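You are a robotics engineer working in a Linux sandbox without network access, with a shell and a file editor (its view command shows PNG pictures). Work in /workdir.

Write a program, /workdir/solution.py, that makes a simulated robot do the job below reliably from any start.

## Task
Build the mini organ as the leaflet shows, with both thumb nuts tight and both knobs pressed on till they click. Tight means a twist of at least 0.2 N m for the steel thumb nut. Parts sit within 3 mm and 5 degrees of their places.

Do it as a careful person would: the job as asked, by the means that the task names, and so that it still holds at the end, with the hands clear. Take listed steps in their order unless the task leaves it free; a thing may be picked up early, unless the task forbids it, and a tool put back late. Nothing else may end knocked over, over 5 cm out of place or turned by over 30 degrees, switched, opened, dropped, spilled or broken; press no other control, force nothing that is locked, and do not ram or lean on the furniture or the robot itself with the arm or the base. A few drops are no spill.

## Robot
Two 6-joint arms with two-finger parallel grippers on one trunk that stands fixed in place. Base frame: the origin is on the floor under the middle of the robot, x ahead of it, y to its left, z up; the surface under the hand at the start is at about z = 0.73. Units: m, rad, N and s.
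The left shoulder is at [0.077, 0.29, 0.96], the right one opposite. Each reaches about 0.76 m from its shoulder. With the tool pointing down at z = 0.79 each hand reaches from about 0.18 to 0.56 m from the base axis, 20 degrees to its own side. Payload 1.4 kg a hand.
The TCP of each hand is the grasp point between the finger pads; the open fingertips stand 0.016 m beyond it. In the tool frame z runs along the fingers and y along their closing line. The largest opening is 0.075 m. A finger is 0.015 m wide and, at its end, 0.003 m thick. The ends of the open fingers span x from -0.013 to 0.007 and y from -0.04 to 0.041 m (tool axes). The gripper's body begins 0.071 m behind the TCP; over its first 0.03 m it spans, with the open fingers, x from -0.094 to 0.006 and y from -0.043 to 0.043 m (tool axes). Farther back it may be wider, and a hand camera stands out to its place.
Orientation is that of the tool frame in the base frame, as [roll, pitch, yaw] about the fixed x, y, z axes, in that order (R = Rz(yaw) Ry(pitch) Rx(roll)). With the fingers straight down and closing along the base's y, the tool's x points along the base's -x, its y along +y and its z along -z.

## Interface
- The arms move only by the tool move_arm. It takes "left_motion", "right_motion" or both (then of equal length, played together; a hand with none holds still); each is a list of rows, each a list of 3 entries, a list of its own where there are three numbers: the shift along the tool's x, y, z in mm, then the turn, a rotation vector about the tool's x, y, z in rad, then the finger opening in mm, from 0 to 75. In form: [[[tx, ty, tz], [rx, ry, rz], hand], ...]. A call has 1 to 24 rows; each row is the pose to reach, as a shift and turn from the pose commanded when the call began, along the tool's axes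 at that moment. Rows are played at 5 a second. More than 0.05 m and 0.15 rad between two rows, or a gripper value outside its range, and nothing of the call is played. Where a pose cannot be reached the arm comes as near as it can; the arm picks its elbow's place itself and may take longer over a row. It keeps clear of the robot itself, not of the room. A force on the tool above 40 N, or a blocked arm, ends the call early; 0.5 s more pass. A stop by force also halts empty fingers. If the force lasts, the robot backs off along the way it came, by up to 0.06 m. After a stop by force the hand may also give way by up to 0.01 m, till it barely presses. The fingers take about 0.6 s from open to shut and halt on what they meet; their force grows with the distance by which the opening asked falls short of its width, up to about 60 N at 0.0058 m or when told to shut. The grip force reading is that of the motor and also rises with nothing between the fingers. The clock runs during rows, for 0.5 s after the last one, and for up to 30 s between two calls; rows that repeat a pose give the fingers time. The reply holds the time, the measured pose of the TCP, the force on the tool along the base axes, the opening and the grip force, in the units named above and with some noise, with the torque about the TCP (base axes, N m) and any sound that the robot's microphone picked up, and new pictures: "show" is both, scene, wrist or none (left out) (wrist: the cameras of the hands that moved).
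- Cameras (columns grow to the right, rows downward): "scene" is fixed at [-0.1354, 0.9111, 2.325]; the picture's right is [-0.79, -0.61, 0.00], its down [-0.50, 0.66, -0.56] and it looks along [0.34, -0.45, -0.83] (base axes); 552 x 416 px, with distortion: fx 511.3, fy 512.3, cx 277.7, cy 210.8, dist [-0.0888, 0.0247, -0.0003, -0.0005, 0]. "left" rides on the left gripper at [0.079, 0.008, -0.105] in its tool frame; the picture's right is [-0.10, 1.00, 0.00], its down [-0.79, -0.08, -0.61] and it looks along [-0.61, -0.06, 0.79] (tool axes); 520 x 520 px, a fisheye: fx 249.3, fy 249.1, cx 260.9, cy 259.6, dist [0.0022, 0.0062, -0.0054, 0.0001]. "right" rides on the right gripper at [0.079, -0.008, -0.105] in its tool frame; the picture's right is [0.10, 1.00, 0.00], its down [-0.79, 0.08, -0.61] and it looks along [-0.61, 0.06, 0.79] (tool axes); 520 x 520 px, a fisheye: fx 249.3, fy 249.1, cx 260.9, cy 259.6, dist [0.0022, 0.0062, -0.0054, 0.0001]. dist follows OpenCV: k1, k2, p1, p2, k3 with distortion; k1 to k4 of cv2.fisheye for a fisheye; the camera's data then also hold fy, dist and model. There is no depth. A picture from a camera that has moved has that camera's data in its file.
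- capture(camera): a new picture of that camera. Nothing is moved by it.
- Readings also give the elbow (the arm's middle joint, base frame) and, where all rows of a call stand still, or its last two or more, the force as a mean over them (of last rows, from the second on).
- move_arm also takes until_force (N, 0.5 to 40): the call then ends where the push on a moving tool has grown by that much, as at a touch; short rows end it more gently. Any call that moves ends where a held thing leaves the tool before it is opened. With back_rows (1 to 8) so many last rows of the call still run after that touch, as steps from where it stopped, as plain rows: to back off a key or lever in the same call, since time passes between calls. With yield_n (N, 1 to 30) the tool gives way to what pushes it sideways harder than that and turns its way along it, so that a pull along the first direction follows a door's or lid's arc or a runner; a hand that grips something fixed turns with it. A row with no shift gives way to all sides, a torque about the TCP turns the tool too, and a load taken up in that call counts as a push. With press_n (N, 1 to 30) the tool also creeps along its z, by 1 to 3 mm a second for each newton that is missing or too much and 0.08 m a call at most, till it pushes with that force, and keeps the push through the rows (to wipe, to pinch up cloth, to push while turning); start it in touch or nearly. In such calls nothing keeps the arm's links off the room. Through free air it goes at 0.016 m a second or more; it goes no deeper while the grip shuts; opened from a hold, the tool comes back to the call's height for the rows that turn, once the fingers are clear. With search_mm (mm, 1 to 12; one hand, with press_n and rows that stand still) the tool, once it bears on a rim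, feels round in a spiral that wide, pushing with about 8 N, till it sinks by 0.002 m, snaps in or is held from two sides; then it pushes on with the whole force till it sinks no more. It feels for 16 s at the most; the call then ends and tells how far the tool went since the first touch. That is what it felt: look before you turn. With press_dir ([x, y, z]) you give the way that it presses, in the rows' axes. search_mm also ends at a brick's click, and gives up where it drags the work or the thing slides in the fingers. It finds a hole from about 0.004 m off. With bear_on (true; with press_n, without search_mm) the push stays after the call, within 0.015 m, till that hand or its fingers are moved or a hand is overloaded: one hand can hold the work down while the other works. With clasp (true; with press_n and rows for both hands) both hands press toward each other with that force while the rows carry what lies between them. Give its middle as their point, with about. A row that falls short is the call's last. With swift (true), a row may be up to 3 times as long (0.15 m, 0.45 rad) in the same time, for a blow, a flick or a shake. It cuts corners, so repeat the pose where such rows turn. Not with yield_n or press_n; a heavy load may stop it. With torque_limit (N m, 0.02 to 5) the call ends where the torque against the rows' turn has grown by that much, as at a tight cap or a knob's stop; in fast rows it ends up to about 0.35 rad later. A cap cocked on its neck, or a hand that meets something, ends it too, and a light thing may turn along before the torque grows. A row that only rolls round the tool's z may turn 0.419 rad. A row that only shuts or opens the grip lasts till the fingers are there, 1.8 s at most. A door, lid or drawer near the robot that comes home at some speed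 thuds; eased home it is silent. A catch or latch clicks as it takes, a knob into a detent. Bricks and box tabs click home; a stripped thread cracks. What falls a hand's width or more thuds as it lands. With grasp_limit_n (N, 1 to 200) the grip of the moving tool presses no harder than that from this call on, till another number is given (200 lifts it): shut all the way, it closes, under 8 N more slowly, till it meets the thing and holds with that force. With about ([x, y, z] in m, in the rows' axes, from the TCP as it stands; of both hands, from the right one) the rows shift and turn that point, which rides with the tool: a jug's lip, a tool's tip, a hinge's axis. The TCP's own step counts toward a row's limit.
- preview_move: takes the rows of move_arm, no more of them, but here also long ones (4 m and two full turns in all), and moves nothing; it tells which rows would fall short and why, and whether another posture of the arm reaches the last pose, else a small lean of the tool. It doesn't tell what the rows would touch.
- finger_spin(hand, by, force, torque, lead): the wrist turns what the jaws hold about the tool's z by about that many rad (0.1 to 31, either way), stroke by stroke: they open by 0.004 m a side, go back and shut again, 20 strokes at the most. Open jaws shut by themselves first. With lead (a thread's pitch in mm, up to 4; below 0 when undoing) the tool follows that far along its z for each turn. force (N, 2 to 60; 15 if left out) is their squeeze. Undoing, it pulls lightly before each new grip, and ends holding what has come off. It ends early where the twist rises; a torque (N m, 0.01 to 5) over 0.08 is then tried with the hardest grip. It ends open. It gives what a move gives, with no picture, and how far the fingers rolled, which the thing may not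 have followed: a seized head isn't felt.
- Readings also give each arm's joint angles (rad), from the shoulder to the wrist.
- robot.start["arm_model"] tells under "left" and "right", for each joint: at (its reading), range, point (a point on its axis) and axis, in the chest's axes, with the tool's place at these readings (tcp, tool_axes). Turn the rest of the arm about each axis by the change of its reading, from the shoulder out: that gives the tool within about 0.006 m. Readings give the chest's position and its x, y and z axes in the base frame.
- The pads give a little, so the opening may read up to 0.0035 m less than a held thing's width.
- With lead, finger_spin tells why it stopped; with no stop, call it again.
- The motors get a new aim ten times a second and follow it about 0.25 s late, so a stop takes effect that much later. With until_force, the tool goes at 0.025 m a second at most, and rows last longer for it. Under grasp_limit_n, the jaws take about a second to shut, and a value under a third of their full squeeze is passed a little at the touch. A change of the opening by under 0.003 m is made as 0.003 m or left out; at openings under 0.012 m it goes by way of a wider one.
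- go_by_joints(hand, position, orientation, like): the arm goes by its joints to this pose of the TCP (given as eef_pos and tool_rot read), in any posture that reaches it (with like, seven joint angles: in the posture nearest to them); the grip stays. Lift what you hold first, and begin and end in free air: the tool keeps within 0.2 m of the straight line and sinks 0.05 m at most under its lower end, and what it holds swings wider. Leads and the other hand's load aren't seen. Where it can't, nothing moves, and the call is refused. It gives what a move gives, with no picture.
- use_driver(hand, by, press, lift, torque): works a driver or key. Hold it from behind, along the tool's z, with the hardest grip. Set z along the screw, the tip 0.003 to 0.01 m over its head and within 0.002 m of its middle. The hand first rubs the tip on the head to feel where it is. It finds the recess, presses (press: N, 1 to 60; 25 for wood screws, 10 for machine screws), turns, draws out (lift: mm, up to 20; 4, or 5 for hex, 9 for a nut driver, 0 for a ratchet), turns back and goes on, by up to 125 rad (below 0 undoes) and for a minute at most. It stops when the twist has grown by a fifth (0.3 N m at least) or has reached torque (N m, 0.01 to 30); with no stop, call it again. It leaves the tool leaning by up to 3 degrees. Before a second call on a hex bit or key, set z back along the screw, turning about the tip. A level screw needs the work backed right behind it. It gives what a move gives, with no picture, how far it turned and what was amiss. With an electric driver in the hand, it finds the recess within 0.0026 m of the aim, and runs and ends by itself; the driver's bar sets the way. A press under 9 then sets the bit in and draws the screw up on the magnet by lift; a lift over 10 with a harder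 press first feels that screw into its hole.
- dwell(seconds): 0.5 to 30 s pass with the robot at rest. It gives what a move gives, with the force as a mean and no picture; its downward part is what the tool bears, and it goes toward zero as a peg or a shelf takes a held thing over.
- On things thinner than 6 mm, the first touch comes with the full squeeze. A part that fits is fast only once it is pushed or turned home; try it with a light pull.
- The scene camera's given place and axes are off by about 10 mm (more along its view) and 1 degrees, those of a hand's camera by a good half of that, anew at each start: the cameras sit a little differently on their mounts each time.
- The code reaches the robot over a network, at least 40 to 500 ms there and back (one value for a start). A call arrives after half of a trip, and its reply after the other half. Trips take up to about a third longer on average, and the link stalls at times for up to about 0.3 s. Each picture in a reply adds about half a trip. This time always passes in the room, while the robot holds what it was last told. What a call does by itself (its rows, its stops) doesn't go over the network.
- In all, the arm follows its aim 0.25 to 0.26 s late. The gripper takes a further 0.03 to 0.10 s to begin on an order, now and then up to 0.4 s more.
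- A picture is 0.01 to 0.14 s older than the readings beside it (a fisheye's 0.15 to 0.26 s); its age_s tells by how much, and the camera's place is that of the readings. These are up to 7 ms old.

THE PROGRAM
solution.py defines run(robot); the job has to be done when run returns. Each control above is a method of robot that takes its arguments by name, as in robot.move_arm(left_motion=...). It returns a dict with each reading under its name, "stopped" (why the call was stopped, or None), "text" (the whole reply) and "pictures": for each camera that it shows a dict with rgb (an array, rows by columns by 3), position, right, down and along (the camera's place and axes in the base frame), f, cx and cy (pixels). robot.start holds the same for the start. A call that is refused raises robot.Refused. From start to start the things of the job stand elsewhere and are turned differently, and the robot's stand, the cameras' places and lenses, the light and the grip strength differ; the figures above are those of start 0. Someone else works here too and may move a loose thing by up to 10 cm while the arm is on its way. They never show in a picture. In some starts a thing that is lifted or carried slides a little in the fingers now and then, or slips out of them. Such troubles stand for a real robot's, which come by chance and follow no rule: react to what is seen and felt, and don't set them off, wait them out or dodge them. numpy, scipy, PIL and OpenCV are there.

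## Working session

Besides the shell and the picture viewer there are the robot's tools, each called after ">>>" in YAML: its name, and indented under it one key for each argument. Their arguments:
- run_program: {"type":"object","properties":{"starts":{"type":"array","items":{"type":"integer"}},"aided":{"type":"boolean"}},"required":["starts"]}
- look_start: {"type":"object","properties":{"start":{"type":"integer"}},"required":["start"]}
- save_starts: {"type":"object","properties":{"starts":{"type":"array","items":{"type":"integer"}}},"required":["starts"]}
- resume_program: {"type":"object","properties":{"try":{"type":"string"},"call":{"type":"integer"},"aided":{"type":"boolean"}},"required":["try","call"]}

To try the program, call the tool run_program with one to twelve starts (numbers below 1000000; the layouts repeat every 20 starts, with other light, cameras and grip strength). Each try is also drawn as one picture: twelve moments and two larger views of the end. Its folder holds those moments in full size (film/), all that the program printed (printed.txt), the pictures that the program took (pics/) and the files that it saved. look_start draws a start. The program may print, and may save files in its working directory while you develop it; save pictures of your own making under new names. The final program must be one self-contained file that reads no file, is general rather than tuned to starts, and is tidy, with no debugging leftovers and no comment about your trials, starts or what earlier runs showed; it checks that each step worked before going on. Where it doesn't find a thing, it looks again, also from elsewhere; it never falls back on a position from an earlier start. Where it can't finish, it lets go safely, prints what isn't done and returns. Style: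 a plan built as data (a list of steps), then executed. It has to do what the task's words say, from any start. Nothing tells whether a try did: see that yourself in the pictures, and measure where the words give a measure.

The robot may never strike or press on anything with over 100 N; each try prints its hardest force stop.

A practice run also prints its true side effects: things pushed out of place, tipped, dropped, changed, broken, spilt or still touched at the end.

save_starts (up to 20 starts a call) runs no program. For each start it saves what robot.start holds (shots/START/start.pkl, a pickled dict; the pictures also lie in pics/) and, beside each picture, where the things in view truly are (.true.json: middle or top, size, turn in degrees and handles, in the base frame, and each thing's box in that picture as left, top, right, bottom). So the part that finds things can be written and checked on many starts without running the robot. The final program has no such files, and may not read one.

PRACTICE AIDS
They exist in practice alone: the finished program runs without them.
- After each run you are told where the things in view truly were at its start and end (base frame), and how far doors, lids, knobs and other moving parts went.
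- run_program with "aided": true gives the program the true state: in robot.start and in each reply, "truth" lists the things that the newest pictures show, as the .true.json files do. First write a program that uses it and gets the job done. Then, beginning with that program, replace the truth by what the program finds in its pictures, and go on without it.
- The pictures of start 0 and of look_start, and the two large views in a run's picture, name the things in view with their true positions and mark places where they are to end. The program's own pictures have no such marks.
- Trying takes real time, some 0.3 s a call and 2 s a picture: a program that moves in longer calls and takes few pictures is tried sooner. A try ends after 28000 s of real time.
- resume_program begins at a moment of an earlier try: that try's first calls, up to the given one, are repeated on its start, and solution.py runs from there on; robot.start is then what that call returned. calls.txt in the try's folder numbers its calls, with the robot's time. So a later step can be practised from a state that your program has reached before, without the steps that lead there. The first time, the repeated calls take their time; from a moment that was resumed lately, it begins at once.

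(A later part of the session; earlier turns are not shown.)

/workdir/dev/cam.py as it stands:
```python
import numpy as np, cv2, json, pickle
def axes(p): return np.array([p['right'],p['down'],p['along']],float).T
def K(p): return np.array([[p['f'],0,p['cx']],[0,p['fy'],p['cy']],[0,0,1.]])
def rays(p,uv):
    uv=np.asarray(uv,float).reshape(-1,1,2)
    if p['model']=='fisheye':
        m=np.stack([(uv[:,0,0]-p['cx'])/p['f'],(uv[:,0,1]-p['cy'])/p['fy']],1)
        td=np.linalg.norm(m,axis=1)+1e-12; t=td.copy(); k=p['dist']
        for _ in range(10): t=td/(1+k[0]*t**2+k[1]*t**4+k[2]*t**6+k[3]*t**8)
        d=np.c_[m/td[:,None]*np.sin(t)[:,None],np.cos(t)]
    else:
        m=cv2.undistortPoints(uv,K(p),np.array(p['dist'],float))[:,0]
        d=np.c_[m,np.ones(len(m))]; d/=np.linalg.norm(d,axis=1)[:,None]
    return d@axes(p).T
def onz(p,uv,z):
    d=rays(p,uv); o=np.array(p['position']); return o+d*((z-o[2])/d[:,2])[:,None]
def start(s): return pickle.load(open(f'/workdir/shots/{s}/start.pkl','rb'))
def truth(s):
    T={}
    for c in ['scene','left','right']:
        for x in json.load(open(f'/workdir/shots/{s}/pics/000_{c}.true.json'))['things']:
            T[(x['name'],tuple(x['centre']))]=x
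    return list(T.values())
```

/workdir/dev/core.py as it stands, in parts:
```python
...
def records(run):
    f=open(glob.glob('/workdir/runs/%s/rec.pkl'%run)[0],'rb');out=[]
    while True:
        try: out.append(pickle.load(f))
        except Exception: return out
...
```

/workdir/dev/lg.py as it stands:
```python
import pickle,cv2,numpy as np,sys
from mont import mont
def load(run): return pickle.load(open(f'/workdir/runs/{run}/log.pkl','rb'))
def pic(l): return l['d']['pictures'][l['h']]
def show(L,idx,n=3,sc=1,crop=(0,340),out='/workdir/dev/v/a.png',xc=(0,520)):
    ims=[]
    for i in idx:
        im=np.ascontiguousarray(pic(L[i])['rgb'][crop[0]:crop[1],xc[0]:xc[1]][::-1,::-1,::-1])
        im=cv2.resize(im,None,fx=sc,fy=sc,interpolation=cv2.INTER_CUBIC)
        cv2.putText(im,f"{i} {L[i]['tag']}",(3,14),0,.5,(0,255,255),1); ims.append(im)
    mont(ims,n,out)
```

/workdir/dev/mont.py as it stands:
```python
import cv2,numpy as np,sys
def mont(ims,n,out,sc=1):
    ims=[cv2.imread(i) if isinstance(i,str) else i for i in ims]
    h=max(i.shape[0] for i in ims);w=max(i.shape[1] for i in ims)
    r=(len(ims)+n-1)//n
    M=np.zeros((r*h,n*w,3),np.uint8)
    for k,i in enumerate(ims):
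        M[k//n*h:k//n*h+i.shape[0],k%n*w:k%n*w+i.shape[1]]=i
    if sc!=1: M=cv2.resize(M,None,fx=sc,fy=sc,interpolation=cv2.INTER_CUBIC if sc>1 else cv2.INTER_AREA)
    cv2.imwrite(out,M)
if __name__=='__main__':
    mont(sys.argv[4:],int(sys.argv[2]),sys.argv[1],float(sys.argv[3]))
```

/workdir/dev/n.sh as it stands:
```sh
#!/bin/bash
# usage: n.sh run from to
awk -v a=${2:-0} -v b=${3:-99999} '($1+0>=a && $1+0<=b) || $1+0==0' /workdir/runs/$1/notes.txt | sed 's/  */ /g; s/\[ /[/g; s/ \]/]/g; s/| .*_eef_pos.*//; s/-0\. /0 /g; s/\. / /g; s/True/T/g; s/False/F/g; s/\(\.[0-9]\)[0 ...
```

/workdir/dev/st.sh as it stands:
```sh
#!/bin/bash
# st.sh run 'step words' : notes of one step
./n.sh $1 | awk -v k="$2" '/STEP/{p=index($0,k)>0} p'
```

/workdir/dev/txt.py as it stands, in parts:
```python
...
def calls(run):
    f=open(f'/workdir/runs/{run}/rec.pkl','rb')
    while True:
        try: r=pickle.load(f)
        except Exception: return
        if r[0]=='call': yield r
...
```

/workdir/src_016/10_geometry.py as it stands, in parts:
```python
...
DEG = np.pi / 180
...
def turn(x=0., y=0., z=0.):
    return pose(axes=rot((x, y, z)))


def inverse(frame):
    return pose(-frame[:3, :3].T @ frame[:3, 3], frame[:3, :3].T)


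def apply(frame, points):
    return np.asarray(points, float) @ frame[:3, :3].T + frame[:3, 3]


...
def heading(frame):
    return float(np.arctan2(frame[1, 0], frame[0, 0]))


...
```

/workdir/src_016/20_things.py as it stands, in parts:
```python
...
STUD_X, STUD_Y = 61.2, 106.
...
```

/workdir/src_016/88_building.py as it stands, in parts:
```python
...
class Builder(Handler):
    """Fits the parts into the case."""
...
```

View /workdir/dev/v/a.png

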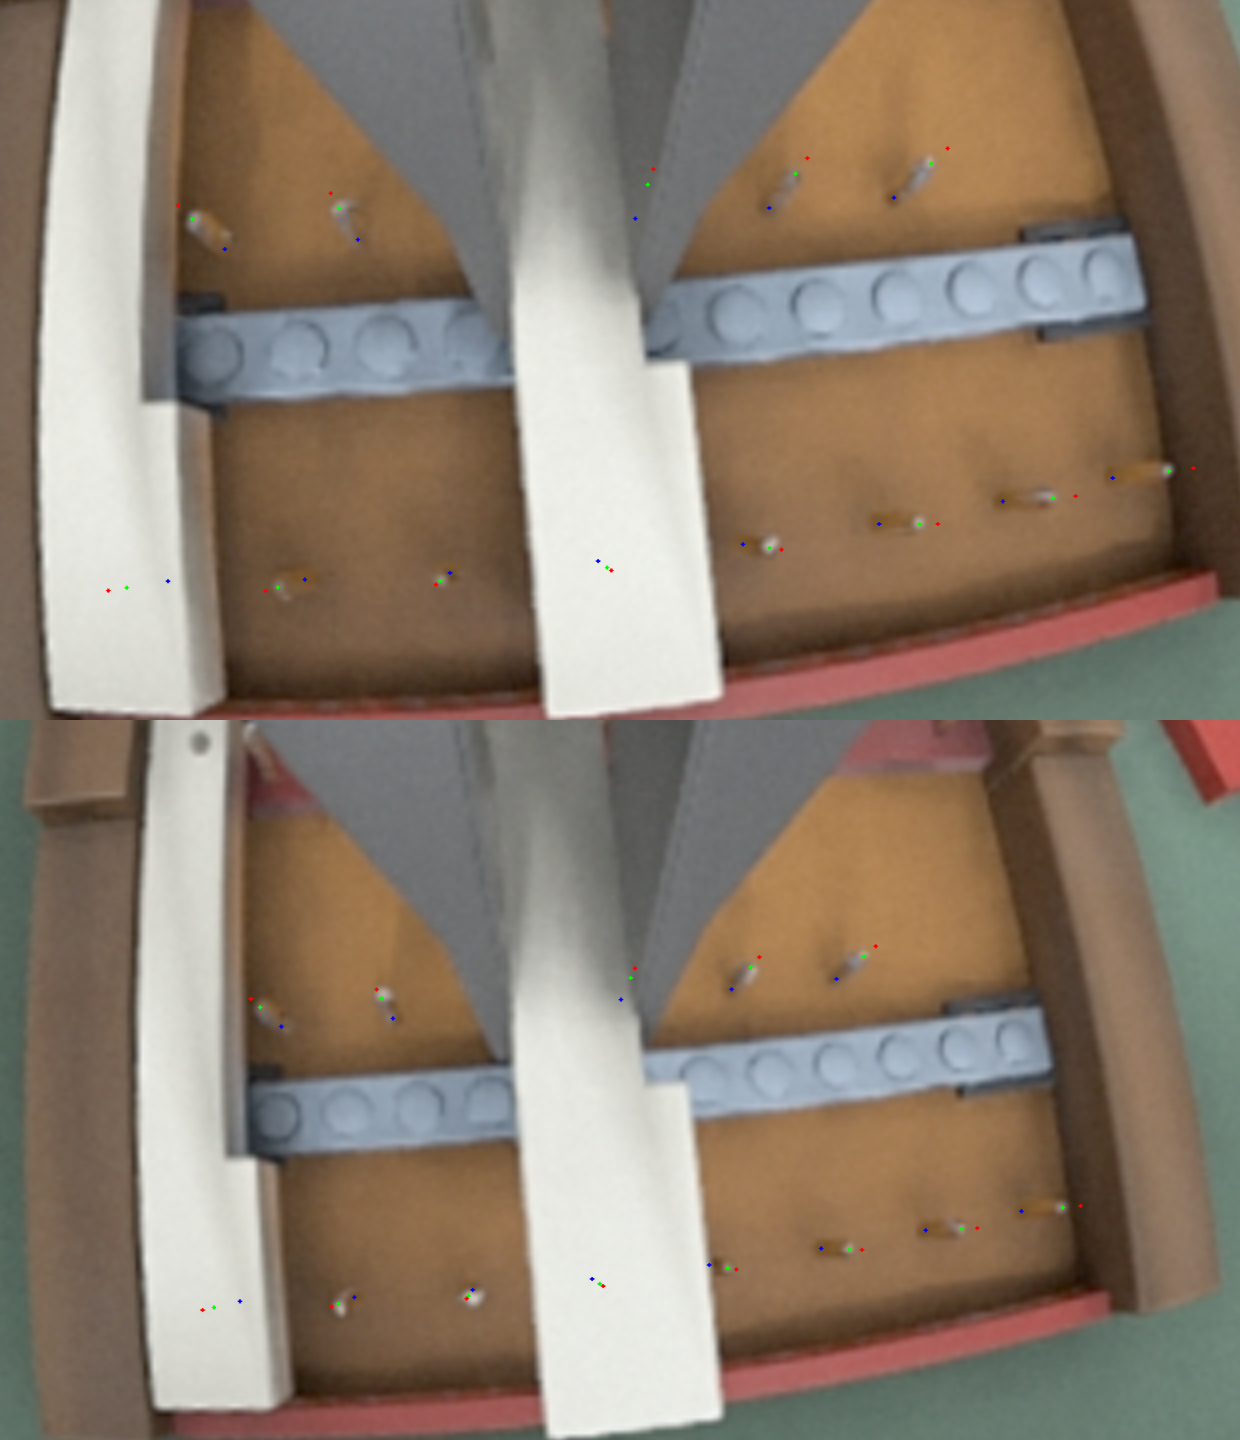

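```bash
cd /workdir/runs; grep -l "" 0*/notes.txt | wc -l; for f in 01[2-6]*/notes.txt; do n=$(grep -c " shut " $f); s=$(grep -n "slipped\|has slid\|leaves\|left the\|thud" $f | cut -c1-110 | sed 's/  */ /g' | tr '\n' ';'); [ -n "$s" ] && echo "${f%/*} picks $n: $s"; done; cat 01[2-6]*/notes.txt | grep -c " shut "
```

```text
75
012_start1 picks 5: 230:205 598 STOP move_arm stopped in row 3 (left hand): the held thing left the tool; the commanded pose is ;250:224 626 STOP move_arm stopped in row 8 (left hand): the held thing left the tool; the commanded pose is ;
012_start13 picks 6: 106:112 369 STOP move_arm stopped in row 7 (left hand): the held thing left the tool; the commanded pose is ;133:137 408 STOP move_arm stopped in row 5 (left hand): the held thing left the tool; the commanded pose is ;
012_start14 picks 3: 89: 89 248 STOP move_arm stopped in row 3 (right hand): the held thing left the tool; the commanded pose is ;
012_start3 picks 8: 46: 76 230 STUCK the E/B key has slid in the fingers;
012_start5 picks 5: 149:142 493 STOP move_arm stopped in row 1 (left hand): the held thing left the tool; the commanded pose is ;
013_start48 picks 23: 125:155 373 SOUND heard: thud;
013_start50 picks 31: 26: 43 158 STOP move_arm stopped in row 7 (right hand): the held thing left the tool; the commanded pose is ;27: 43 158 STUCK the knob has slipped out of the fingers;310:373 965 STOP move_arm stopped in row 7 (left hand): the held thing left the tool; the commanded pose is ;311:373 965 STUCK the nut has slipped out of the fingers;
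013_start58 picks 31: 475:582 1454 STOP move_arm stopped in row 19 (left hand): the held thing left the tool; the commanded pose is;476:582 1454 SOUND heard: thud;477:582 1454 STUCK the nut has slipped out of the fingers;
015_start1 picks 10: 45: 56 174 STOP move_arm stopped in row 5 (left hand): the held thing left the tool; the commanded pose is n;46: 56 174 STUCK the C/F key has slipped out of the fingers;
016_start64 picks 25: 194:249 721 STOP move_arm stopped in row 8 (right hand): the held thing left the tool; the commanded pose is;195:249 721 STUCK the cover has slipped out of the fingers;
016_start67 picks 25: 210:257 793 STOP move_arm stopped in row 7 (right hand): the held thing left the tool; the commanded pose is;211:257 793 STUCK the cover has slipped out of the fingers;305:356 1091 STOP move_arm stopped in row 8 (left hand): the held thing left the tool; the commanded pose is ;306:356 1091 STUCK the nut has slipped out of the fingers;
744
```

```bash
cd /workdir/dev; W=125 ./st.sh 016_start67 "thumb" | head -150
```

```text
271 839 STEP screw the left thumb nut tight
271 839 PLAN ('nut', [320.0, 264.0], 'left', 'cost 0.0', [0.0, 0.0, 4.0], 'pitch 0', F)
273 851 pick nut T moved [-0.2 0.1 0 0 0 -0.2] miss [0.9 0.3 0.3]
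274 854 pick nut T moved [-0.3 0.1 0 0 0 -0.1] miss [-0.7 0.9 0.]
276 858 shut [-1.2 0 -0.6 0 -0.2 -0.2] gap 23.6 of 24.0 59.0
277 864 carry TF [1.3 0.1 0.9 -0.1 -0.1 -0.] at [-0.8 0.1 34.8 0 0 -0.2]
278 866 carry TF [1.3 0 1 -0.3 -0.1 -0.] at [-10.9 -21.9 11.9 -0.5 -0.1 0.3]
280 871 carry TF [1.3 0 1.1 -0.4 -0.1 -0.] at [-12.3 -21 -0.3 -0.2 -0.2 -0.3]
280 871 touch 73.9 [-0.3, 1.3, 3.9]
282 876 carry TF [1.2 -0.1 1.3 -0.5 -0.2 -0.] at [-1.8 -0.5 11.9 -0.2 -0.2 -0.3]
283 878 carry TF [1.2 0 1.2 -0.6 -0.2 -0.] at [0.9 0.7 12.8 -0.2 0 0.2]
285 882 carry TF [1.1 0 1.2 -0.7 -0.2 -0.] at [1.4 -0.4 8.8 -0.3 -0.1 0.1]
285 882 touch 82.8 [0.5, -0.2, 5.2]
285 882 RUB nut [1.4 0.3 8.8]
288 892 carry TF [1.2 0 1.6 -0.7 -0.2 -0.] at [7.3 -1.4 5.9 -0.5 -1.3 -0.1]
288 892 touch 79.6 [2.5, -0.6, 4.1]
290 896 STROKES left 1.2 -2.3
291 898 NUT not seen
292 900 NUT not seen
293 903 NUT not seen
294 905 STUCK the nut has come off its stud
294 905 search [408.4 28.1] ['nut']
295 910 search [468.4 118.1] ['nut']
296 916 things + ['knob on its side'] - []
296 916 verify knob on its side [620.1 126.5]
297 922 things + ['knob on its side'] - ['knob on its side']
297 922 verify knob on its side [620.4 127.2]
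298 926 verify knob on its side [620.9 127.]
299 930 verify knob on its side [621 127.]
300 936 things + [] - ['knob on its side']
300 936 PLAN ('nut', [272.0, 364.0], 'left', 'cost 0.0', [0.0, 0.0, 4.0], 'pitch 0', F)
302 947 pick nut T moved [0 0 0 0 0.1 -0.] miss [0.2 0.1 -0.5]
303 950 pick nut T moved [0 0 0 0 0.2 -0.1] miss [-0.4 0.2 -0.2]
305 954 shut [0 -0.3 -0.3 0 -0.2 0.] gap 22.3 of 24.0 58.5
307 961 carry TF [0.4 0.2 0.8 -0.1 0 -0.] at [1.7 1 35.3 0 0.3 0.5]
308 964 carry TF [0.4 0.2 0.9 -0.2 0 -0.] at [-11.7 -21.3 13.3 -0.2 0 -0.]
310 968 carry TF [0.3 0.1 0.9 -0.3 0.1 -0.] at [-13.6 -23.5 6.5 -0.6 -0.1 0.]
310 968 touch 80.8 [-0.1, 0.0, 4.9]
312 973 carry TF [2.1 -0.1 -2 -0.3 0.8 -0.] at [-6.9 -8 13.4 -1.5 0.6 -0.6]
313 976 carry TF [2.1 -0.1 -1.9 -0.4 0.8 -0.] at [-6.9 -7.5 13 -1.6 1.1 -0.5]
314 978 carry TF [2.1 -0.1 -1.9 -0.5 0.8 -0.] at [-7 -7.4 13 -1.5 1.2 -0.1]
316 982 carry TF [2 -0.1 -1.9 -0.6 0.9 -0.] at [-6.5 -7.1 12.1 -1.7 1.3 -0.1]
316 982 touch 89.2 [-0.2, -4.6, 6.4]
316 982 RUB nut [-2.1 -9.4 12.1]
319 992 carry TF [2 -0.1 -1.8 -0.6 0.9 0.] at [-5.2 8.1 12.5 1.4 1.6 -0.2]
319 992 touch 89.6 [-2.5, -0.8, 5.9]
319 992 NOT ON nut [-8.5 4.5 12.5]
321 996 carry TF [2 -0.1 -1.8 -0.7 0.8 0.] at [2 17 14.3 3.2 0.4 0.1]
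322 999 carry TF [2 -0.1 -1.7 -0.7 0.8 0.] at [1.2 16.3 14.8 3.2 0.5 0.1]
323 1001 carry TF [1.9 -0.1 -1.7 -0.8 0.8 0.] at [1.1 16.2 14.8 2.9 0.3 0.1]
325 1005 carry TF [1.9 -0.2 -1.6 -0.8 0.8 0.] at [1 16.7 14.4 3 0.1 0.1]
325 1005 touch 91.2 [-0.6, 1.3, 10.2]
325 1005 RUB nut [-7.5 14.9 14.4]
328 1015 carry TF [1.9 -0.1 -1.5 -0.8 0.7 0.] at [-0.4 15.4 14.4 2.8 0 -0.6]
328 1015 touch 91.1 [-4.4, 3.7, 7.9]
328 1015 NOT ON nut [-8 13.2 14.4]
330 1020 carry TF [1.9 -0.1 -1.5 -0.9 0.7 0.] at [-0.1 15.3 15.2 2.5 -0.1 -0.]
331 1022 carry TF [1.8 -0.1 -1.5 -0.9 0.7 0.] at [0.1 15.3 15.2 2.6 0 0.1]
332 1024 carry TF [1.8 -0.1 -1.4 -0.9 0.6 0.] at [0 15.2 15.4 2.7 0 0.2]
334 1028 carry TF [1.8 -0.1 -1.3 -0.9 0.6 0.] at [0 15 15 2.5 0 0.3]
334 1028 touch 91.6 [-2.5, 5.0, 11.3]
334 1028 RUB nut [-7.5 13 15.]
337 1038 carry TF [1.7 -0.1 -1.3 -0.9 0.6 0.] at [-2.7 13.9 14.9 2.1 0.7 0.2]
337 1038 touch 91.4 [-0.5, 5.0, 11.2]
337 1038 NOT ON nut [-9.3 10.7 14.9]
339 1043 carry TF [1.7 -0.2 -1.2 -0.9 0.6 0.] at [-2.3 13.8 15.8 3.3 1.3 0.3]
340 1045 carry TF [1.7 -0.1 -1.2 -0.9 0.6 0.] at [-2.6 13.9 15.7 3.2 1.2 0.2]
341 1047 carry TF [1.6 -0.1 -1.2 -1 0.6 0.] at [-2.7 13.8 15.8 3.2 1.2 0.2]
343 1051 carry TF [1.6 -0.1 -1.1 -1 0.6 0.] at [-2.8 13.9 15.1 3 1 0.1]
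343 1051 touch 91.5 [-0.5, 4.9, 14.4]
343 1051 RUB nut [-9.4 10.7 15.1]
346 1061 carry TF [1.5 -0.1 -1.1 -1 0.6 0.] at [-9.7 0.7 14.1 0.8 1.4 -0.6]
346 1061 touch 90.5 [-2.8, 1.9, 9.9]
346 1061 NOT ON nut [-8.7 -4.2 14.1]
347 1064 STUCK the nut does not go on
348 1070 carry TT [1.5 -0.1 -1 -0.9 0.6 0.] at [-64 93.5 -17.1 -0.8 0.8 -29.2]
351 1077 PLAN ('nut', [309.0, 85.0], 'left', 'cost 0.0', [0.0, 0.0, 4.0], 'pitch 0', F)
352 1081 pick nut T moved [0 0.1 0 0 0 0.1] miss [-0.4 -1.2 -0.4]
353 1084 pick nut T moved [-0.1 0.2 0 0 0 0.2] miss [-0.9 -0.7 -0.4]
355 1088 shut [-0.5 -0.3 -0.9 -0.1 -0.2 0.2] gap 22.2 of 24.0 59.0
356 1091 STOP move_arm stopped in row 8 (left hand): the held thing left the tool; the commanded pose is now the measured one
356 1091 STUCK the nut has slipped out of the fingers
356 1091 FAILED screw the left thumb nut tight
356 1091 STEP screw the right thumb nut tight
356 1091 search [308.4 86.1] ['nut']
357 1093 things + ['nut'] - []
357 1093 verify nut [302.7 104.6]
358 1100 verify nut [302.7 104.8]
359 1106 verify nut [302.5 104.7]
360 1110 search [368.4 176.1] ['nut']
361 1119 search [248.4 176.1] ['nut']
362 1124 search [248.4 -3.9] ['nut']
364 1133 search [368.4 -3.9] ['nut']
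365 1137 PLAN ('nut', [303.0, 105.0], 'right', 'cost 2.0', [0.0, 0.0, 4.0], 'pitch 0', F)
366 1145 pick nut T moved [0 0.1 -0.1 0 0 -0.1] miss [1.8 -1.1 -0.1]
367 1148 pick nut T moved [0 0.2 -0.2 0 0 -0.7] miss [-0.1 -0.3 1.3]
369 1152 shut [-0.7 1 -2.1 -0.3 -0.1 0.2] gap 23.5 of 24.0 58.7
371 1159 carry FF [0.6 -0.3 2.1 -0.1 -0.1 0.] at [-2.4 -0.4 33 0 0.8 0.4]
372 1162 carry FF [0.6 -0.3 2.1 -0.1 -0.1 0.] at [-20 -0.3 35.6 0 -0.1 -0.2]
373 1164 carry TF [0.6 -0.5 2.3 0 -0.2 0.] at [-0.2 23.5 12.1 0 -0.4 -0.1]
375 1168 carry TF [0.6 -0.6 2.3 -0.2 -0.4 0.] at [-0.3 24 -1.3 -0.3 0 -0.]
375 1168 touch 71.6 [-1.4, -0.5, 1.6]
377 1173 carry TF [0.1 -0.3 3.3 -0.4 -0.7 -0.] at [-1.5 0.9 12.2 -0.1 0.1 0.]
378 1175 carry TF [0 -0.4 3.1 -0.4 -0.7 -0.] at [0.2 -0.5 11.9 0 -0.2 0.]
380 1179 carry TF [0.1 -0.4 3.2 -0.6 -0.9 -0.] at [1.3 -0.7 8.5 -0.1 -0.2 0.]
380 1179 touch 80.6 [-1.5, -1.2, 4.0]
380 1179 RUB nut [1.3 -0.7 8.5]
383 1189 carry TF [0.1 -0.4 3.2 -0.6 -0.9 -0.] at [-1 0.2 0.2 -0.4 0.2 0.3]
383 1189 touch 72.3 [-0.7, 0.5, -0.1]
385 1193 STROKES right 2.2 -1.3
386 1196 NUT [0.1 -0.3 -0.4] [348.7 -75.8] -0.3
388 1206 slow T twist 0.05 gap 22.1 [1.2, 1.0, 10.3]
390 1210 NUT [0.1 -0.4 -2.] [348.6 -75.8] -0.4
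392 1220 slow T twist 0.01 gap 23.1 [-1.0, 0.1, 6.0]
394 1224 NUT [0 -0.5 -3.4] [348.6 -75.8] -0.4
396 1232 slow T twist 0.03 gap 23.6 [1.3, 0.8, 8.2]
398 1237 NUT [0.1 -0.5 -3.3] [348.5 -75.9] -0.4
400 1246 slow T twist 0.04 gap 22.1 [0.0, 0.2, 8.3]
402 1251 NUT [0.1 -0.5 -3.4] [348.6 -75.8] -0.4
404 1259 slow T twist 0.01 gap 23.5 [0.0, 0.1, 7.7]
406 1264 NUT [0 -0.5 -3.3] [348.6 -75.8] -0.4
408 1273 slow T twist 0.03 gap 23.4 [0.7, -0.5, 8.5]
410 1277 NUT [0 -0.5 -3.] [348.6 -75.9] -0.4
412 1286 slow T twist 0.04 gap 22.1 [-0.4, 0.6, 7.6]
414 1290 NUT [0.1 -0.5 -3.3] [348.6 -75.9] -0.4
416 1300 slow T twist 0.05 gap 23.6 [-0.9, 0.1, 7.0]
418 1304 NUT [0.1 -0.5 -3.1] [348.6 -75.9] -0.4
420 1313 slow T twist 0.00 gap 23.3 [0.1, 0.8, 7.6]
422 1318 NUT [0.1 -0.5 -3.3] [348.6 -75.9] -0.4
424 1327 slow T twist 0.01 gap 22.1 [-0.2, -0.7, 8.1]
426 1331 NUT [0.1 -0.5 -3.3] [348.6 -75.9] -0.4
428 1340 slow T twist 0.05 gap 23.5 [0.1, 0.0, 7.2]
430 1344 NUT [0.1 -0.5 -3.4] [348.6 -75.9] -0.4
432 1355 slow T twist -0.04 gap 23.5 [3.3, 1.0, 7.9]
434 1360 NUT [0.1 -0.6 -3.6] [348.6 -75.9] -0.4
436 1369 slow T twist 0.03 gap 22.1 [0.7, 0.7, 8.4]
438 1373 NUT [0.1 -0.6 -3.4] [348.6 -76.] -0.4
440 1382 slow T twist 0.04 gap 23.6 [1.6, 0.4, 7.7]
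442 1387 NUT [0.1 -0.6 -3.2] [348.6 -76.] -0.4
444 1395 slow T twist 0.06 gap 23.4 [1.6, 1.1, 8.0]
446 1400 NUT [0.1 -0.6 -3.3] [348.6 -76.] -0.4
448 1409 slow T twist 0.07 gap 22.1 [0.4, -0.1, 7.7]
450 1414 NUT [0.1 -0.6 -3.3] [348.6 -76.] -0.3
452 1423 slow T twist 0.04 gap 23.6 [-1.2, -0.5, 7.3]
454 1428 NUT [0 -0.6 -4.1] [348.6 -76.] -0.3
456 1436 slow T twist 0.05 gap 23.3 [1.1, -0.4, 8.4]
458 1441 NUT [0.1 -0.6 -3.8] [348.6 -76.] -0.3
460 1452 slow T twist 0.05 gap 22.1 [0.2, -0.5, 8.5]
462 1456 NUT [0.1 -0.6 -3.9] [348.6 -76.] -0.3
464 1466 slow T twist 0.03 gap 23.6 [0.7, 0.2, 7.5]
```

```bash
cd /workdir/dev; cat > t32.py <<'E'
from core import *
np.set_printoptions(precision=1,suppress=True,linewidth=200)
for d in sorted(glob.glob('/workdir/runs/01[36]_start*')):
    run=os.path.basename(d);R=records(run);looks={r[1]:r[4] for r in R if r[0]=='look'};calls={r[1]:r for r in R if r[0]=='call'};side={r[1]:r[2] for r in R if r[0]=='look'}
    cs=[];cnt=0
    def mis(n):
        L=looks[n];case=[t for t in L['things'] if t[0]=='case'][0][1];k=[t for t in L['things'] if t[2]=='hand'][0][1]
        K=(inverse(case)@k)[:3,3];return K-(STUD_X,np.sign(K[1])*STUD_Y,54.8),K[1]>0,heading(inverse(case)@L['tool']@turn(z=np.pi))/DEG
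    for line in open(d+'/notes.txt'):
        w=line.split()
        if len(w)>2 and w[2]=='carry': cs.append(int(w[0]))
        if len(w)>3 and w[2]=='touch':
            m,s,h=mis(cs[-1])
            if abs(m[1])>18: level=float(w[3]);cnt=0;continue
            cnt+=1
            if cnt<4: print(run[2:3]+run[9:],cs[-1],side[cs[-1]][0],'RL'[int(s)],cnt,'yaw %.0f'%h,'before',mis(cs[-2])[0],'at',m,'dz %.1f'%(float(w[3])-level),'ON' if float(w[3])-level<6.4 else '')
E
python t32.py; python v.py -s 3 -n 4 -c 110,250,190,330 -r 016.67:273,274,366,367 016.67:352,353,358,359
```

```text
342 409 l L 1 yaw 60 before [ 0.2  0.3 10.4] at [-0.3 -0.3  6.1] dz 6.1 ON
342 487 r R 1 yaw -90 before [ 0.3 -0.4 11.6] at [1.7 0.3 9.1] dz 9.2 
342 491 r R 2 yaw -90 before [-0.  -0.6 11.3] at [0.1 0.8 6. ] dz 6.2 ON
343 320 l L 1 yaw -90 before [ 0.5 -0.2 10.5] at [0.4 0.3 5.6] dz 5.8 ON
343 384 r R 1 yaw -60 before [ 0.6  0.1 11.6] at [ 1.9 -0.3  8.8] dz 8.9 
343 389 r R 2 yaw -60 before [-0.5 -0.2  9.4] at [-0.3 -0.2  8.7] dz 8.8 
343 395 r R 3 yaw -60 before [ 1.3  0.1 10.9] at [0.3 0.8 5.7] dz 5.9 ON
346 285 l L 1 yaw -120 before [-0.3  0.1 11.4] at [ 0.1 -0.1  5.7] dz 6.1 ON
346 350 r R 1 yaw 60 before [-0.7  0.8 11.6] at [-0.3 -0.5  5.9] dz 6.1 ON
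349 420 l L 1 yaw -30 before [-0.7  0.3 11.5] at [-0.2  0.   5.8] dz 6.0 ON
349 483 l R 1 yaw -150 before [ 0.8 -0.3 11.3] at [0.3 0.4 6. ] dz 5.6 ON
350 389 l L 1 yaw -90 before [-0.8  0.1 11.5] at [0.1 0.6 5.8] dz 6.0 ON
350 462 r R 1 yaw -90 before [-0.3  0.4 11.3] at [-0.4 -0.4  8.9] dz 8.7 
350 467 r R 2 yaw -90 before [ 0.7 -0.2 11.5] at [0.4 0.3 9.4] dz 8.9 
350 474 r R 3 yaw -90 before [ 0.2  0.3 10. ] at [0.6 0.4 9.9] dz 8.8 
350 506 r R 1 yaw 30 before [-0.2  0.2 11.5] at [1.2 0.6 8.9] dz 8.9 
350 510 r R 2 yaw 30 before [-0.   0.1 13.3] at [-0.3  0.7  5.9] dz 5.9 ON
354 316 l L 1 yaw 0 before [ 0.3  0.6 10.2] at [-1.1 -0.3  5.6] dz 5.8 ON
354 403 r R 1 yaw -30 before [-0.1 -0.4 10. ] at [0.4 0.7 5.9] dz 5.7 ON
356 276 l L 1 yaw -0 before [ 0.2 -0.2 11.3] at [ 1.2 -0.5  8.8] dz 9.1 
356 282 l L 2 yaw -0 before [-0.8  0.4 10.1] at [ 0.  -0.   5.6] dz 6.0 ON
356 353 r R 1 yaw -0 before [ 0.8  0.2 12.9] at [1.4 0.4 8.3] dz 8.5 
356 358 r R 2 yaw 0 before [-0.6  0.7 10.5] at [-0.2 -0.2  5.3] dz 5.5 ON
357 297 l L 1 yaw 0 before [-0.   0.2 10.9] at [-0.   0.4  5.6] dz 5.9 ON
357 359 r R 1 yaw -60 before [ 1.  -0.5 11. ] at [ 1.1 -0.1  8.8] dz 9.0 
357 364 r R 2 yaw -60 before [-0.3 -0.6 10. ] at [-0.3  0.9  5.6] dz 5.9 ON
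358 535 l L 1 yaw -90 before [ 0.5 -0.5 11.7] at [ 2.1 -1.2  8.9] dz 8.8 
358 539 l L 2 yaw -90 before [ 0.1 -0.1 11.6] at [0.1 0.8 6.1] dz 5.8 ON
359 369 l L 1 yaw -0 before [-0.8  0.4  8.4] at [-0.1 -0.4  5.4] dz 5.7 ON
359 441 r R 1 yaw -0 before [ 0.3 -0.8 12.3] at [ 0.3 -1.5  8.9] dz 9.0 
359 447 r R 2 yaw 0 before [ 0.5 -0.2 10.7] at [-0.4  0.1  5.8] dz 6.2 ON
660 284 l L 1 yaw -90 before [-0.8 -0.  11.6] at [0.2 0.6 5.6] dz 5.8 ON
660 337 l R 1 yaw 60 before [0.1 0.  9.9] at [-0.2 -0.1  5.4] dz 5.9 ON
661 330 l L 1 yaw -90 before [ 0.2 -0.  11.2] at [0.3 0.6 5.5] dz 5.7 ON
661 402 l R 1 yaw 60 before [ 0.1 -0.7  9.6] at [ 1.2 -0.5  6.9] dz 6.5 
661 405 l R 2 yaw 60 before [ 1.2 -0.5  6.9] at [ 1.1 -0.5  6.2] dz 5.9 ON
664 279 l L 1 yaw -60 before [-0.  -0.7 12.3] at [0.2 0.1 6. ] dz 6.2 ON
664 337 l R 1 yaw -60 before [0.9 0.3 9.6] at [ 0.4 -0.6  9. ] dz 9.1 
664 340 l R 2 yaw -60 before [ 0.4 -0.6  9. ] at [-0.8  0.6  6. ] dz 5.9 ON
665 304 l L 1 yaw -0 before [ 0.9  0.6 10.7] at [1.3 0.6 9.1] dz 9.3 
665 307 l L 2 yaw 0 before [1.3 0.6 9.1] at [-0.1 -0.3  5.6] dz 6.3 ON
665 385 l R 1 yaw -150 before [ 0.  -0.8 10.1] at [ 0.4 -1.3  8.5] dz 8.3 
665 388 l R 2 yaw -150 before [ 0.4 -1.3  8.5] at [0.8 0.5 5.5] dz 5.2 ON
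667 285 l L 1 yaw 30 before [ 0.5  1.1 12.8] at [1.4 0.3 8.8] dz 8.9 
667 288 l L 2 yaw 30 before [1.4 0.3 8.8] at [7.1 2.4 5.9] dz 5.7 ON
667 316 l L 1 yaw 30 before [-2.4 -9.9 13. ] at [-2.1 -9.4 12.1] dz 8.4 
667 319 l L 2 yaw 30 before [-2.1 -9.4 12.1] at [-8.5  4.5 12.5] dz 8.7 
667 325 l L 3 yaw 30 before [-7.2 14.6 14.8] at [-7.5 14.9 14.4] dz 10.3 
667 380 r R 1 yaw -30 before [ 0.2 -0.5 11.9] at [ 1.3 -0.7  8.5] dz 9.0 
667 383 r R 2 yaw -30 before [ 1.3 -0.7  8.5] at [-1.   0.2  0.2] dz 0.6 ON
668 387 l L 1 yaw -90 before [-1.  -1.  11.2] at [0.6 0.5 5.7] dz 5.8 ON
668 446 l R 1 yaw -150 before [ 0.9  0.4 12.8] at [1.  0.1 8.5] dz 8.1 
668 449 l R 2 yaw -150 before [1.  0.1 8.5] at [6.2 2.4 8.5] dz 8.1 
668 483 r R 1 yaw -30 before [ 0.5 -1.1  9.3] at [ 1.1 -0.1  8.3] dz 8.4 
668 486 r R 2 yaw -30 before [ 1.1 -0.1  8.3] at [-2.1  0.3  1.4] dz 1.4 ON
670 305 l L 1 yaw -0 before [-0.2  0.7 10.6] at [ 0.1 -0.3  5.3] dz 5.6 ON
670 370 l R 1 yaw -60 before [ 0.8  0.4 10.8] at [-0.5  0.5  5.7] dz 6.0 ON
671 378 l L 1 yaw -0 before [ 0.9  0.7 12.5] at [1.4 0.9 8.5] dz 8.6 
671 381 l L 2 yaw 0 before [1.4 0.9 8.5] at [-0.3  0.2  5.5] dz 5.8 ON
671 454 l R 1 yaw -150 before [ 0.4  0.1 11.9] at [0.3 0.5 6. ] dz 6.0 ON
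673 291 l L 1 yaw -0 before [ 0.4  0.6 11.9] at [ 0.  -0.6  5.9] dz 6.3 ON
673 356 l R 1 yaw 60 before [-0.6 -0.5 13.9] at [-0.1 -0.2  5.1] dz 5.3 ON
675 491 l L 1 yaw 30 before [ -6.4 -11.2  12.9] at [ -6.2 -11.3  12.6] dz 14.5 
675 494 l L 2 yaw 30 before [ -6.2 -11.3  12.6] at [ -7.  -11.   12.7] dz 14.6 
675 500 l L 3 yaw 30 before [ -6.9 -10.8  14. ] at [ -6.7 -11.1  12.2] dz 14.5 
675 542 l L 1 yaw 30 before [ -6.3 -11.7  13.8] at [ -6.  -11.9  13.5] dz 15.6 
675 545 l L 2 yaw 30 before [ -6.  -11.9  13.5] at [ -4.5 -11.6  13.5] dz 15.5 
675 551 l L 3 yaw 30 before [ -4.  -11.6  13.3] at [ -4.2 -11.6  13.3] dz 15.7 
675 595 l L 1 yaw 29 before [ -8.2 -14.7  10.5] at [ -8.2 -14.8   8.4] dz 11.6 
675 598 l L 2 yaw 30 before [ -8.2 -14.8   8.4] at [ -8.1 -14.5   8.4] dz 11.6 
675 604 l L 3 yaw 30 before [5.5 9.7 8.7] at [7.3 8.4 0. ] dz 3.8 ON
679 346 l L 1 yaw -0 before [-0.9 -0.9 11. ] at [-0.1 -0.2  5.5] dz 6.0 ON
679 420 r R 1 yaw -0 before [-0.2  0.6 11.6] at [-0.4  0.4  6. ] dz 6.2 ON
```

View /workdir/dev/v/a.png

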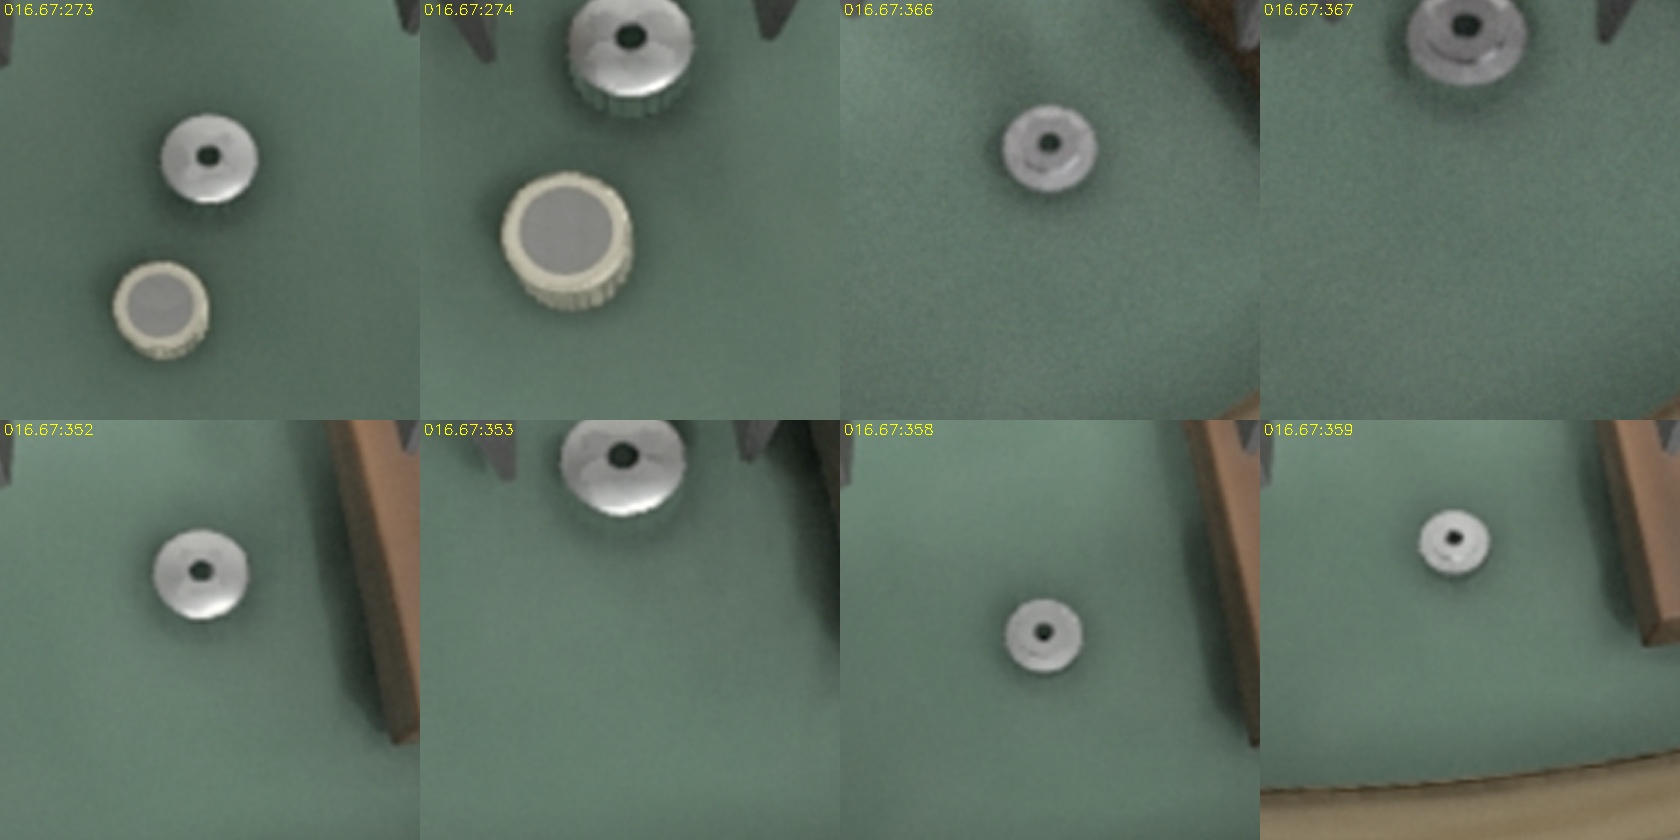

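```bash
cd /workdir/dev; cat > t33.py <<'E'
from core import *
np.set_printoptions(precision=1,suppress=True,linewidth=200)
kind=sys.argv[1];seat={'strip':(-29,0,12),'board':(72,0,16.2),'cover':(61.2,0,42.8)}[kind];pts=Builder.ENTRIES[kind][1]
for d in sorted(glob.glob('/workdir/runs/01[3456]_start*')):
    run=os.path.basename(d);R=records(run);looks={r[1]:r[4] for r in R if r[0]=='look'};calls={r[1]:r for r in R if r[0]=='call'};side={r[1]:r[2] for r in R if r[0]=='look'}
    cs=[];cnt=0
    def mis(n):
        L=looks[n];case=[t for t in L['things'] if t[0]=='case'][0][1];k=[t for t in L['things'] if t[0]==kind][0][1]
        K=apply(inverse(case)@k,pts)-seat;K=K[np.argsort(-K[:,1])];return 'x %s y %.1f z %s'%(K[:,0],K[:,1].mean(),K[:,2])
    for line in open(d+'/notes.txt'):
        w=line.split()
        if len(w)>2 and w[2]=='carry': cs.append(int(w[0]))
        if len(w)>2 and w[2]=='PLAN': pl=line.split('cost')[-1][6:32]
        if len(w)>3 and w[2]=='SEATED' and w[3]==kind and cs:
            print(run[2:3]+run[9:],pl,'|',mis(cs[-2]),'|',mis(cs[-1]),calls[cs[-1]][4][side[cs[-1]]+'_contact_force'][2],'|',mis(int(w[0])));cs=[]
E
python t33.py strip | sed 's/  */ /g; s/\.0,/,/g'
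```

```text
342 [0, 0, 1.0], 'pitch 5 | x [ 0.3 -0.5] y -1.0 z [8.4 9.5] | x [1.3 1.6] y -0.8 z [0.7 2.7] 1.1 | x [-0.1 0.3] y -0.3 z [-3.8 -0.9]
343 [0, 0, 1.0], 'pitch 5 | x [-0.5 0.2] y -0.3 z [5. 7.5] | x [-0.2 -0.6] y -0.1 z [-1. -0.3] 0.6 | x [-0.1 -0.6] y -0.1 z [ 0.8 -0.5]
346 [0, 0, 1.0], 'pitch 5 | x [-0.1 -0.7] y -0.3 z [7.1 7. ] | x [-0.3 0.2] y 0.2 z [-0.3 -1.3] 0.5 | x [-0.2 -0.5] y 0.3 z [-0.3 1.6]
348 [0, 0, 1.0], 'pitch 5 | x [-0.8 -0.4] y -0.4 z [5.8 6.1] | x [-0.1 0.5] y -1.4 z [-1. -0.5] 0.9 | x [-0. 0.5] y 0.1 z [0.7 1.4]
349 [0, 0, 1.0], 'pitch 5 | x [0.5 0.5] y 0.8 z [7.7 7.8] | x [1. 1.1] y 1.5 z [2.8 1. ] 0.2 | x [-0.1 -0.1] y 0.9 z [-0.9 -3.4]
350 [0, 0, 1.0], 'pitch 5 | x [0.2 0.3] y 0.2 z [7.7 7.1] | x [-0.4 -0.4] y -1.4 z [-1.2 0.3] 0.6 | x [-0.4 -1. ] y -0.5 z [1.5 0.2]
354 [0, 0, 1.0], 'pitch 0 | x [-0.1 0.1] y 1.1 z [6.5 5.6] | x [0.9 0.6] y 0.2 z [-0.4 -1.2] 0.1 | x [0.5 0.5] y 0.3 z [-0.1 1. ]
356 [0, 0, 2.0], 'pitch - | x [ 0.4 -0. ] y 0.0 z [7. 6.4] | x [-0.7 -0.3] y -1.3 z [-1.9 -2.2] 0.9 | x [-0.6 0.1] y -0.4 z [-0.9 0.9]
357 [0, 0, 1.0], 'pitch 5 | x [-0.1 -0. ] y -0.7 z [5.8 6.8] | x [-0.6 -0.2] y 0.5 z [0.4 0.3] 1.2 | x [-0.6 -0.7] y 0.1 z [-0.2 2.6]
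359 [0, 0, 1.0], 'pitch 5 | x [-0.1 -0.3] y 0.2 z [6. 6.2] | x [0.5 0.3] y 1.6 z [-0.3 -0.8] 0.2 | x [ 0.2 -0. ] y 0.1 z [1. 1.1]
51 [0, 0, 1.0], 'pitch 5 | x [-0.6 -0.2] y 0.4 z [7.5 7.5] | x [-0.8 -0.7] y 0.5 z [-1.2 -0.5] 1.8 | x [-0.4 -0.8] y 0.2 z [ 0.9 -0.6]
511 [0, -25, 3.0], 'pitch | x [0.2 0. ] y 0.5 z [6.4 5.8] | x [0.7 0.5] y 0.1 z [-0. -1.6] 1.1 | x [-0.2 0.3] y 0.6 z [ 0.2 -1.3]
548 [0, 0, 1.0], 'pitch 0 | x [0.3 0.8] y 0.4 z [5.9 6.4] | x [1.7 2.8] y 0.0 z [2. 2.3] 2.8 | x [0. 0.6] y 0.1 z [-2.6 -0.7]
549 [0, 0, 1.0], 'pitch 5 | x [-0.2 -0.4] y 0.2 z [6.9 6.6] | x [0.5 0.1] y 0.0 z [-0.7 -1.9] 0.9 | x [ 0.2 -0.1] y 0.1 z [-0.7 -0.2]
552 [0, 0, 1.0], 'pitch 5 | x [ 0.5 -0.1] y -0.2 z [11. 7.6] | x [-0.8 -0.6] y -0.5 z [-1.9 0.3] 1.8 | x [-0.4 -0.6] y -0.2 z [ 1.8 -0.1]
554 [0, -25, 1.0], 'pitch | x [0.6 0.1] y 0.5 z [8.4 7.8] | x [-0.9 -0.7] y -1.2 z [-0.1 0. ] 0.6 | x [-0.6 -0.5] y -0.3 z [-0.7 1.1]
660 [0, 0, 1.0], 'pitch 5 | x [0.1 0.5] y -0.9 z [7.3 6.9] | x [-0.4 -0.3] y -0.8 z [-0.7 -0.9] -0.3 | x [-0.5 -0.3] y -0.3 z [-1.1 -0.4]
661 [0, 0, 1.0], 'pitch 5 | x [0.1 0.1] y 0.3 z [6.1 5.9] | x [1.2 1.4] y -0.7 z [1. 2.8] 1.1 | x [-0.3 0.2] y -0.4 z [-2.5 -0.4]
664 [0, 0, 1.0], 'pitch 5 | x [-0.5 -0.7] y -0.9 z [6. 6.4] | x [ 0.2 -0.1] y -0.0 z [-0.4 -1.2] -0.1 | x [ 0.2 -0.4] y 0.1 z [-0.9 0.2]
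665 [0, 0, 1.0], 'pitch 5 | x [1. 1.] y 0.0 z [4.7 4.7] | x [0.9 0.7] y 0.0 z [2.8 0.9] 0.5 | x [-0.1 0.4] y 0.1 z [-1.1 -0.1]
667 [0, 0, 1.0], 'pitch 5 | x [-0.4 -0.4] y 0.7 z [8.2 7.9] | x [-0.2 -0.4] y 0.8 z [ 0.1 -1. ] 1.7 | x [-0.7 -0.5] y 0.5 z [0.4 2.7]
668 [0, 0, 1.0], 'pitch 5 | x [0.4 0. ] y -1.4 z [5.9 6.4] | x [-0.5 -1.1] y 0.2 z [-0.5 -0. ] 1.5 | x [-0.5 -0.7] y -0.1 z [ 1.4 -0.3]
670 [0, 0, 1.0], 'pitch 5 | x [-0.1 -0.1] y -0.3 z [7.5 8.1] | x [-1.1 -1.3] y -0.3 z [1.1 0.4] 1.8 | x [-1. -1.5] y 0.1 z [4.4 2. ]
670 [0, 0, 1.0], 'pitch 5 | x [0.4 0.3] y -0.3 z [5.9 5.2] | x [0.5 0.4] y -0.1 z [1.5 0.8] 2.1 | x [-0.7 -0.6] y -0.0 z [-0.7 0.7]
671 [0, -25, 3.0], 'pitch | x [-0.1 -0.1] y -1.0 z [7.3 6.7] | x [0.7 0.8] y -0.2 z [ 0.1 -1.2] 1.7 | x [-0.2 0.5] y 0.3 z [-0.1 -0.3]
673 [0, 0, 1.0], 'pitch 5 | x [ 0. -0.4] y 1.1 z [4.3 4.2] | x [1.4 1.7] y -0.1 z [0.9 2.7] 2.8 | x [-0. 0.7] y -0.0 z [-2.7 -0.4]
675 [0, 0, 2.0], 'pitch - | x [0.7 0.8] y 0.3 z [5.7 5.4] | x [0.2 0.4] y 0.4 z [-0. -1.] 0.3 | x [-0.7 -0.7] y 0.5 z [0.6 0.5]
678 [0, 0, 3.0], 'pitch 2 | x [1.6 1.1] y -0.8 z [3.8 3.4] | x [0.9 0.7] y -1.2 z [-0. 0.9] 0.9 | x [-0.3 0.2] y -0.5 z [3.7 1.1]
679 [0, 0, 1.0], 'pitch 5 | x [-1. -0.9] y 0.2 z [6.8 6.5] | x [-1.6 -0.4] y -0.4 z [2.7 0.4] 1.3 | x [-0.6 0.6] y -0.1 z [1.3 2.4]
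```

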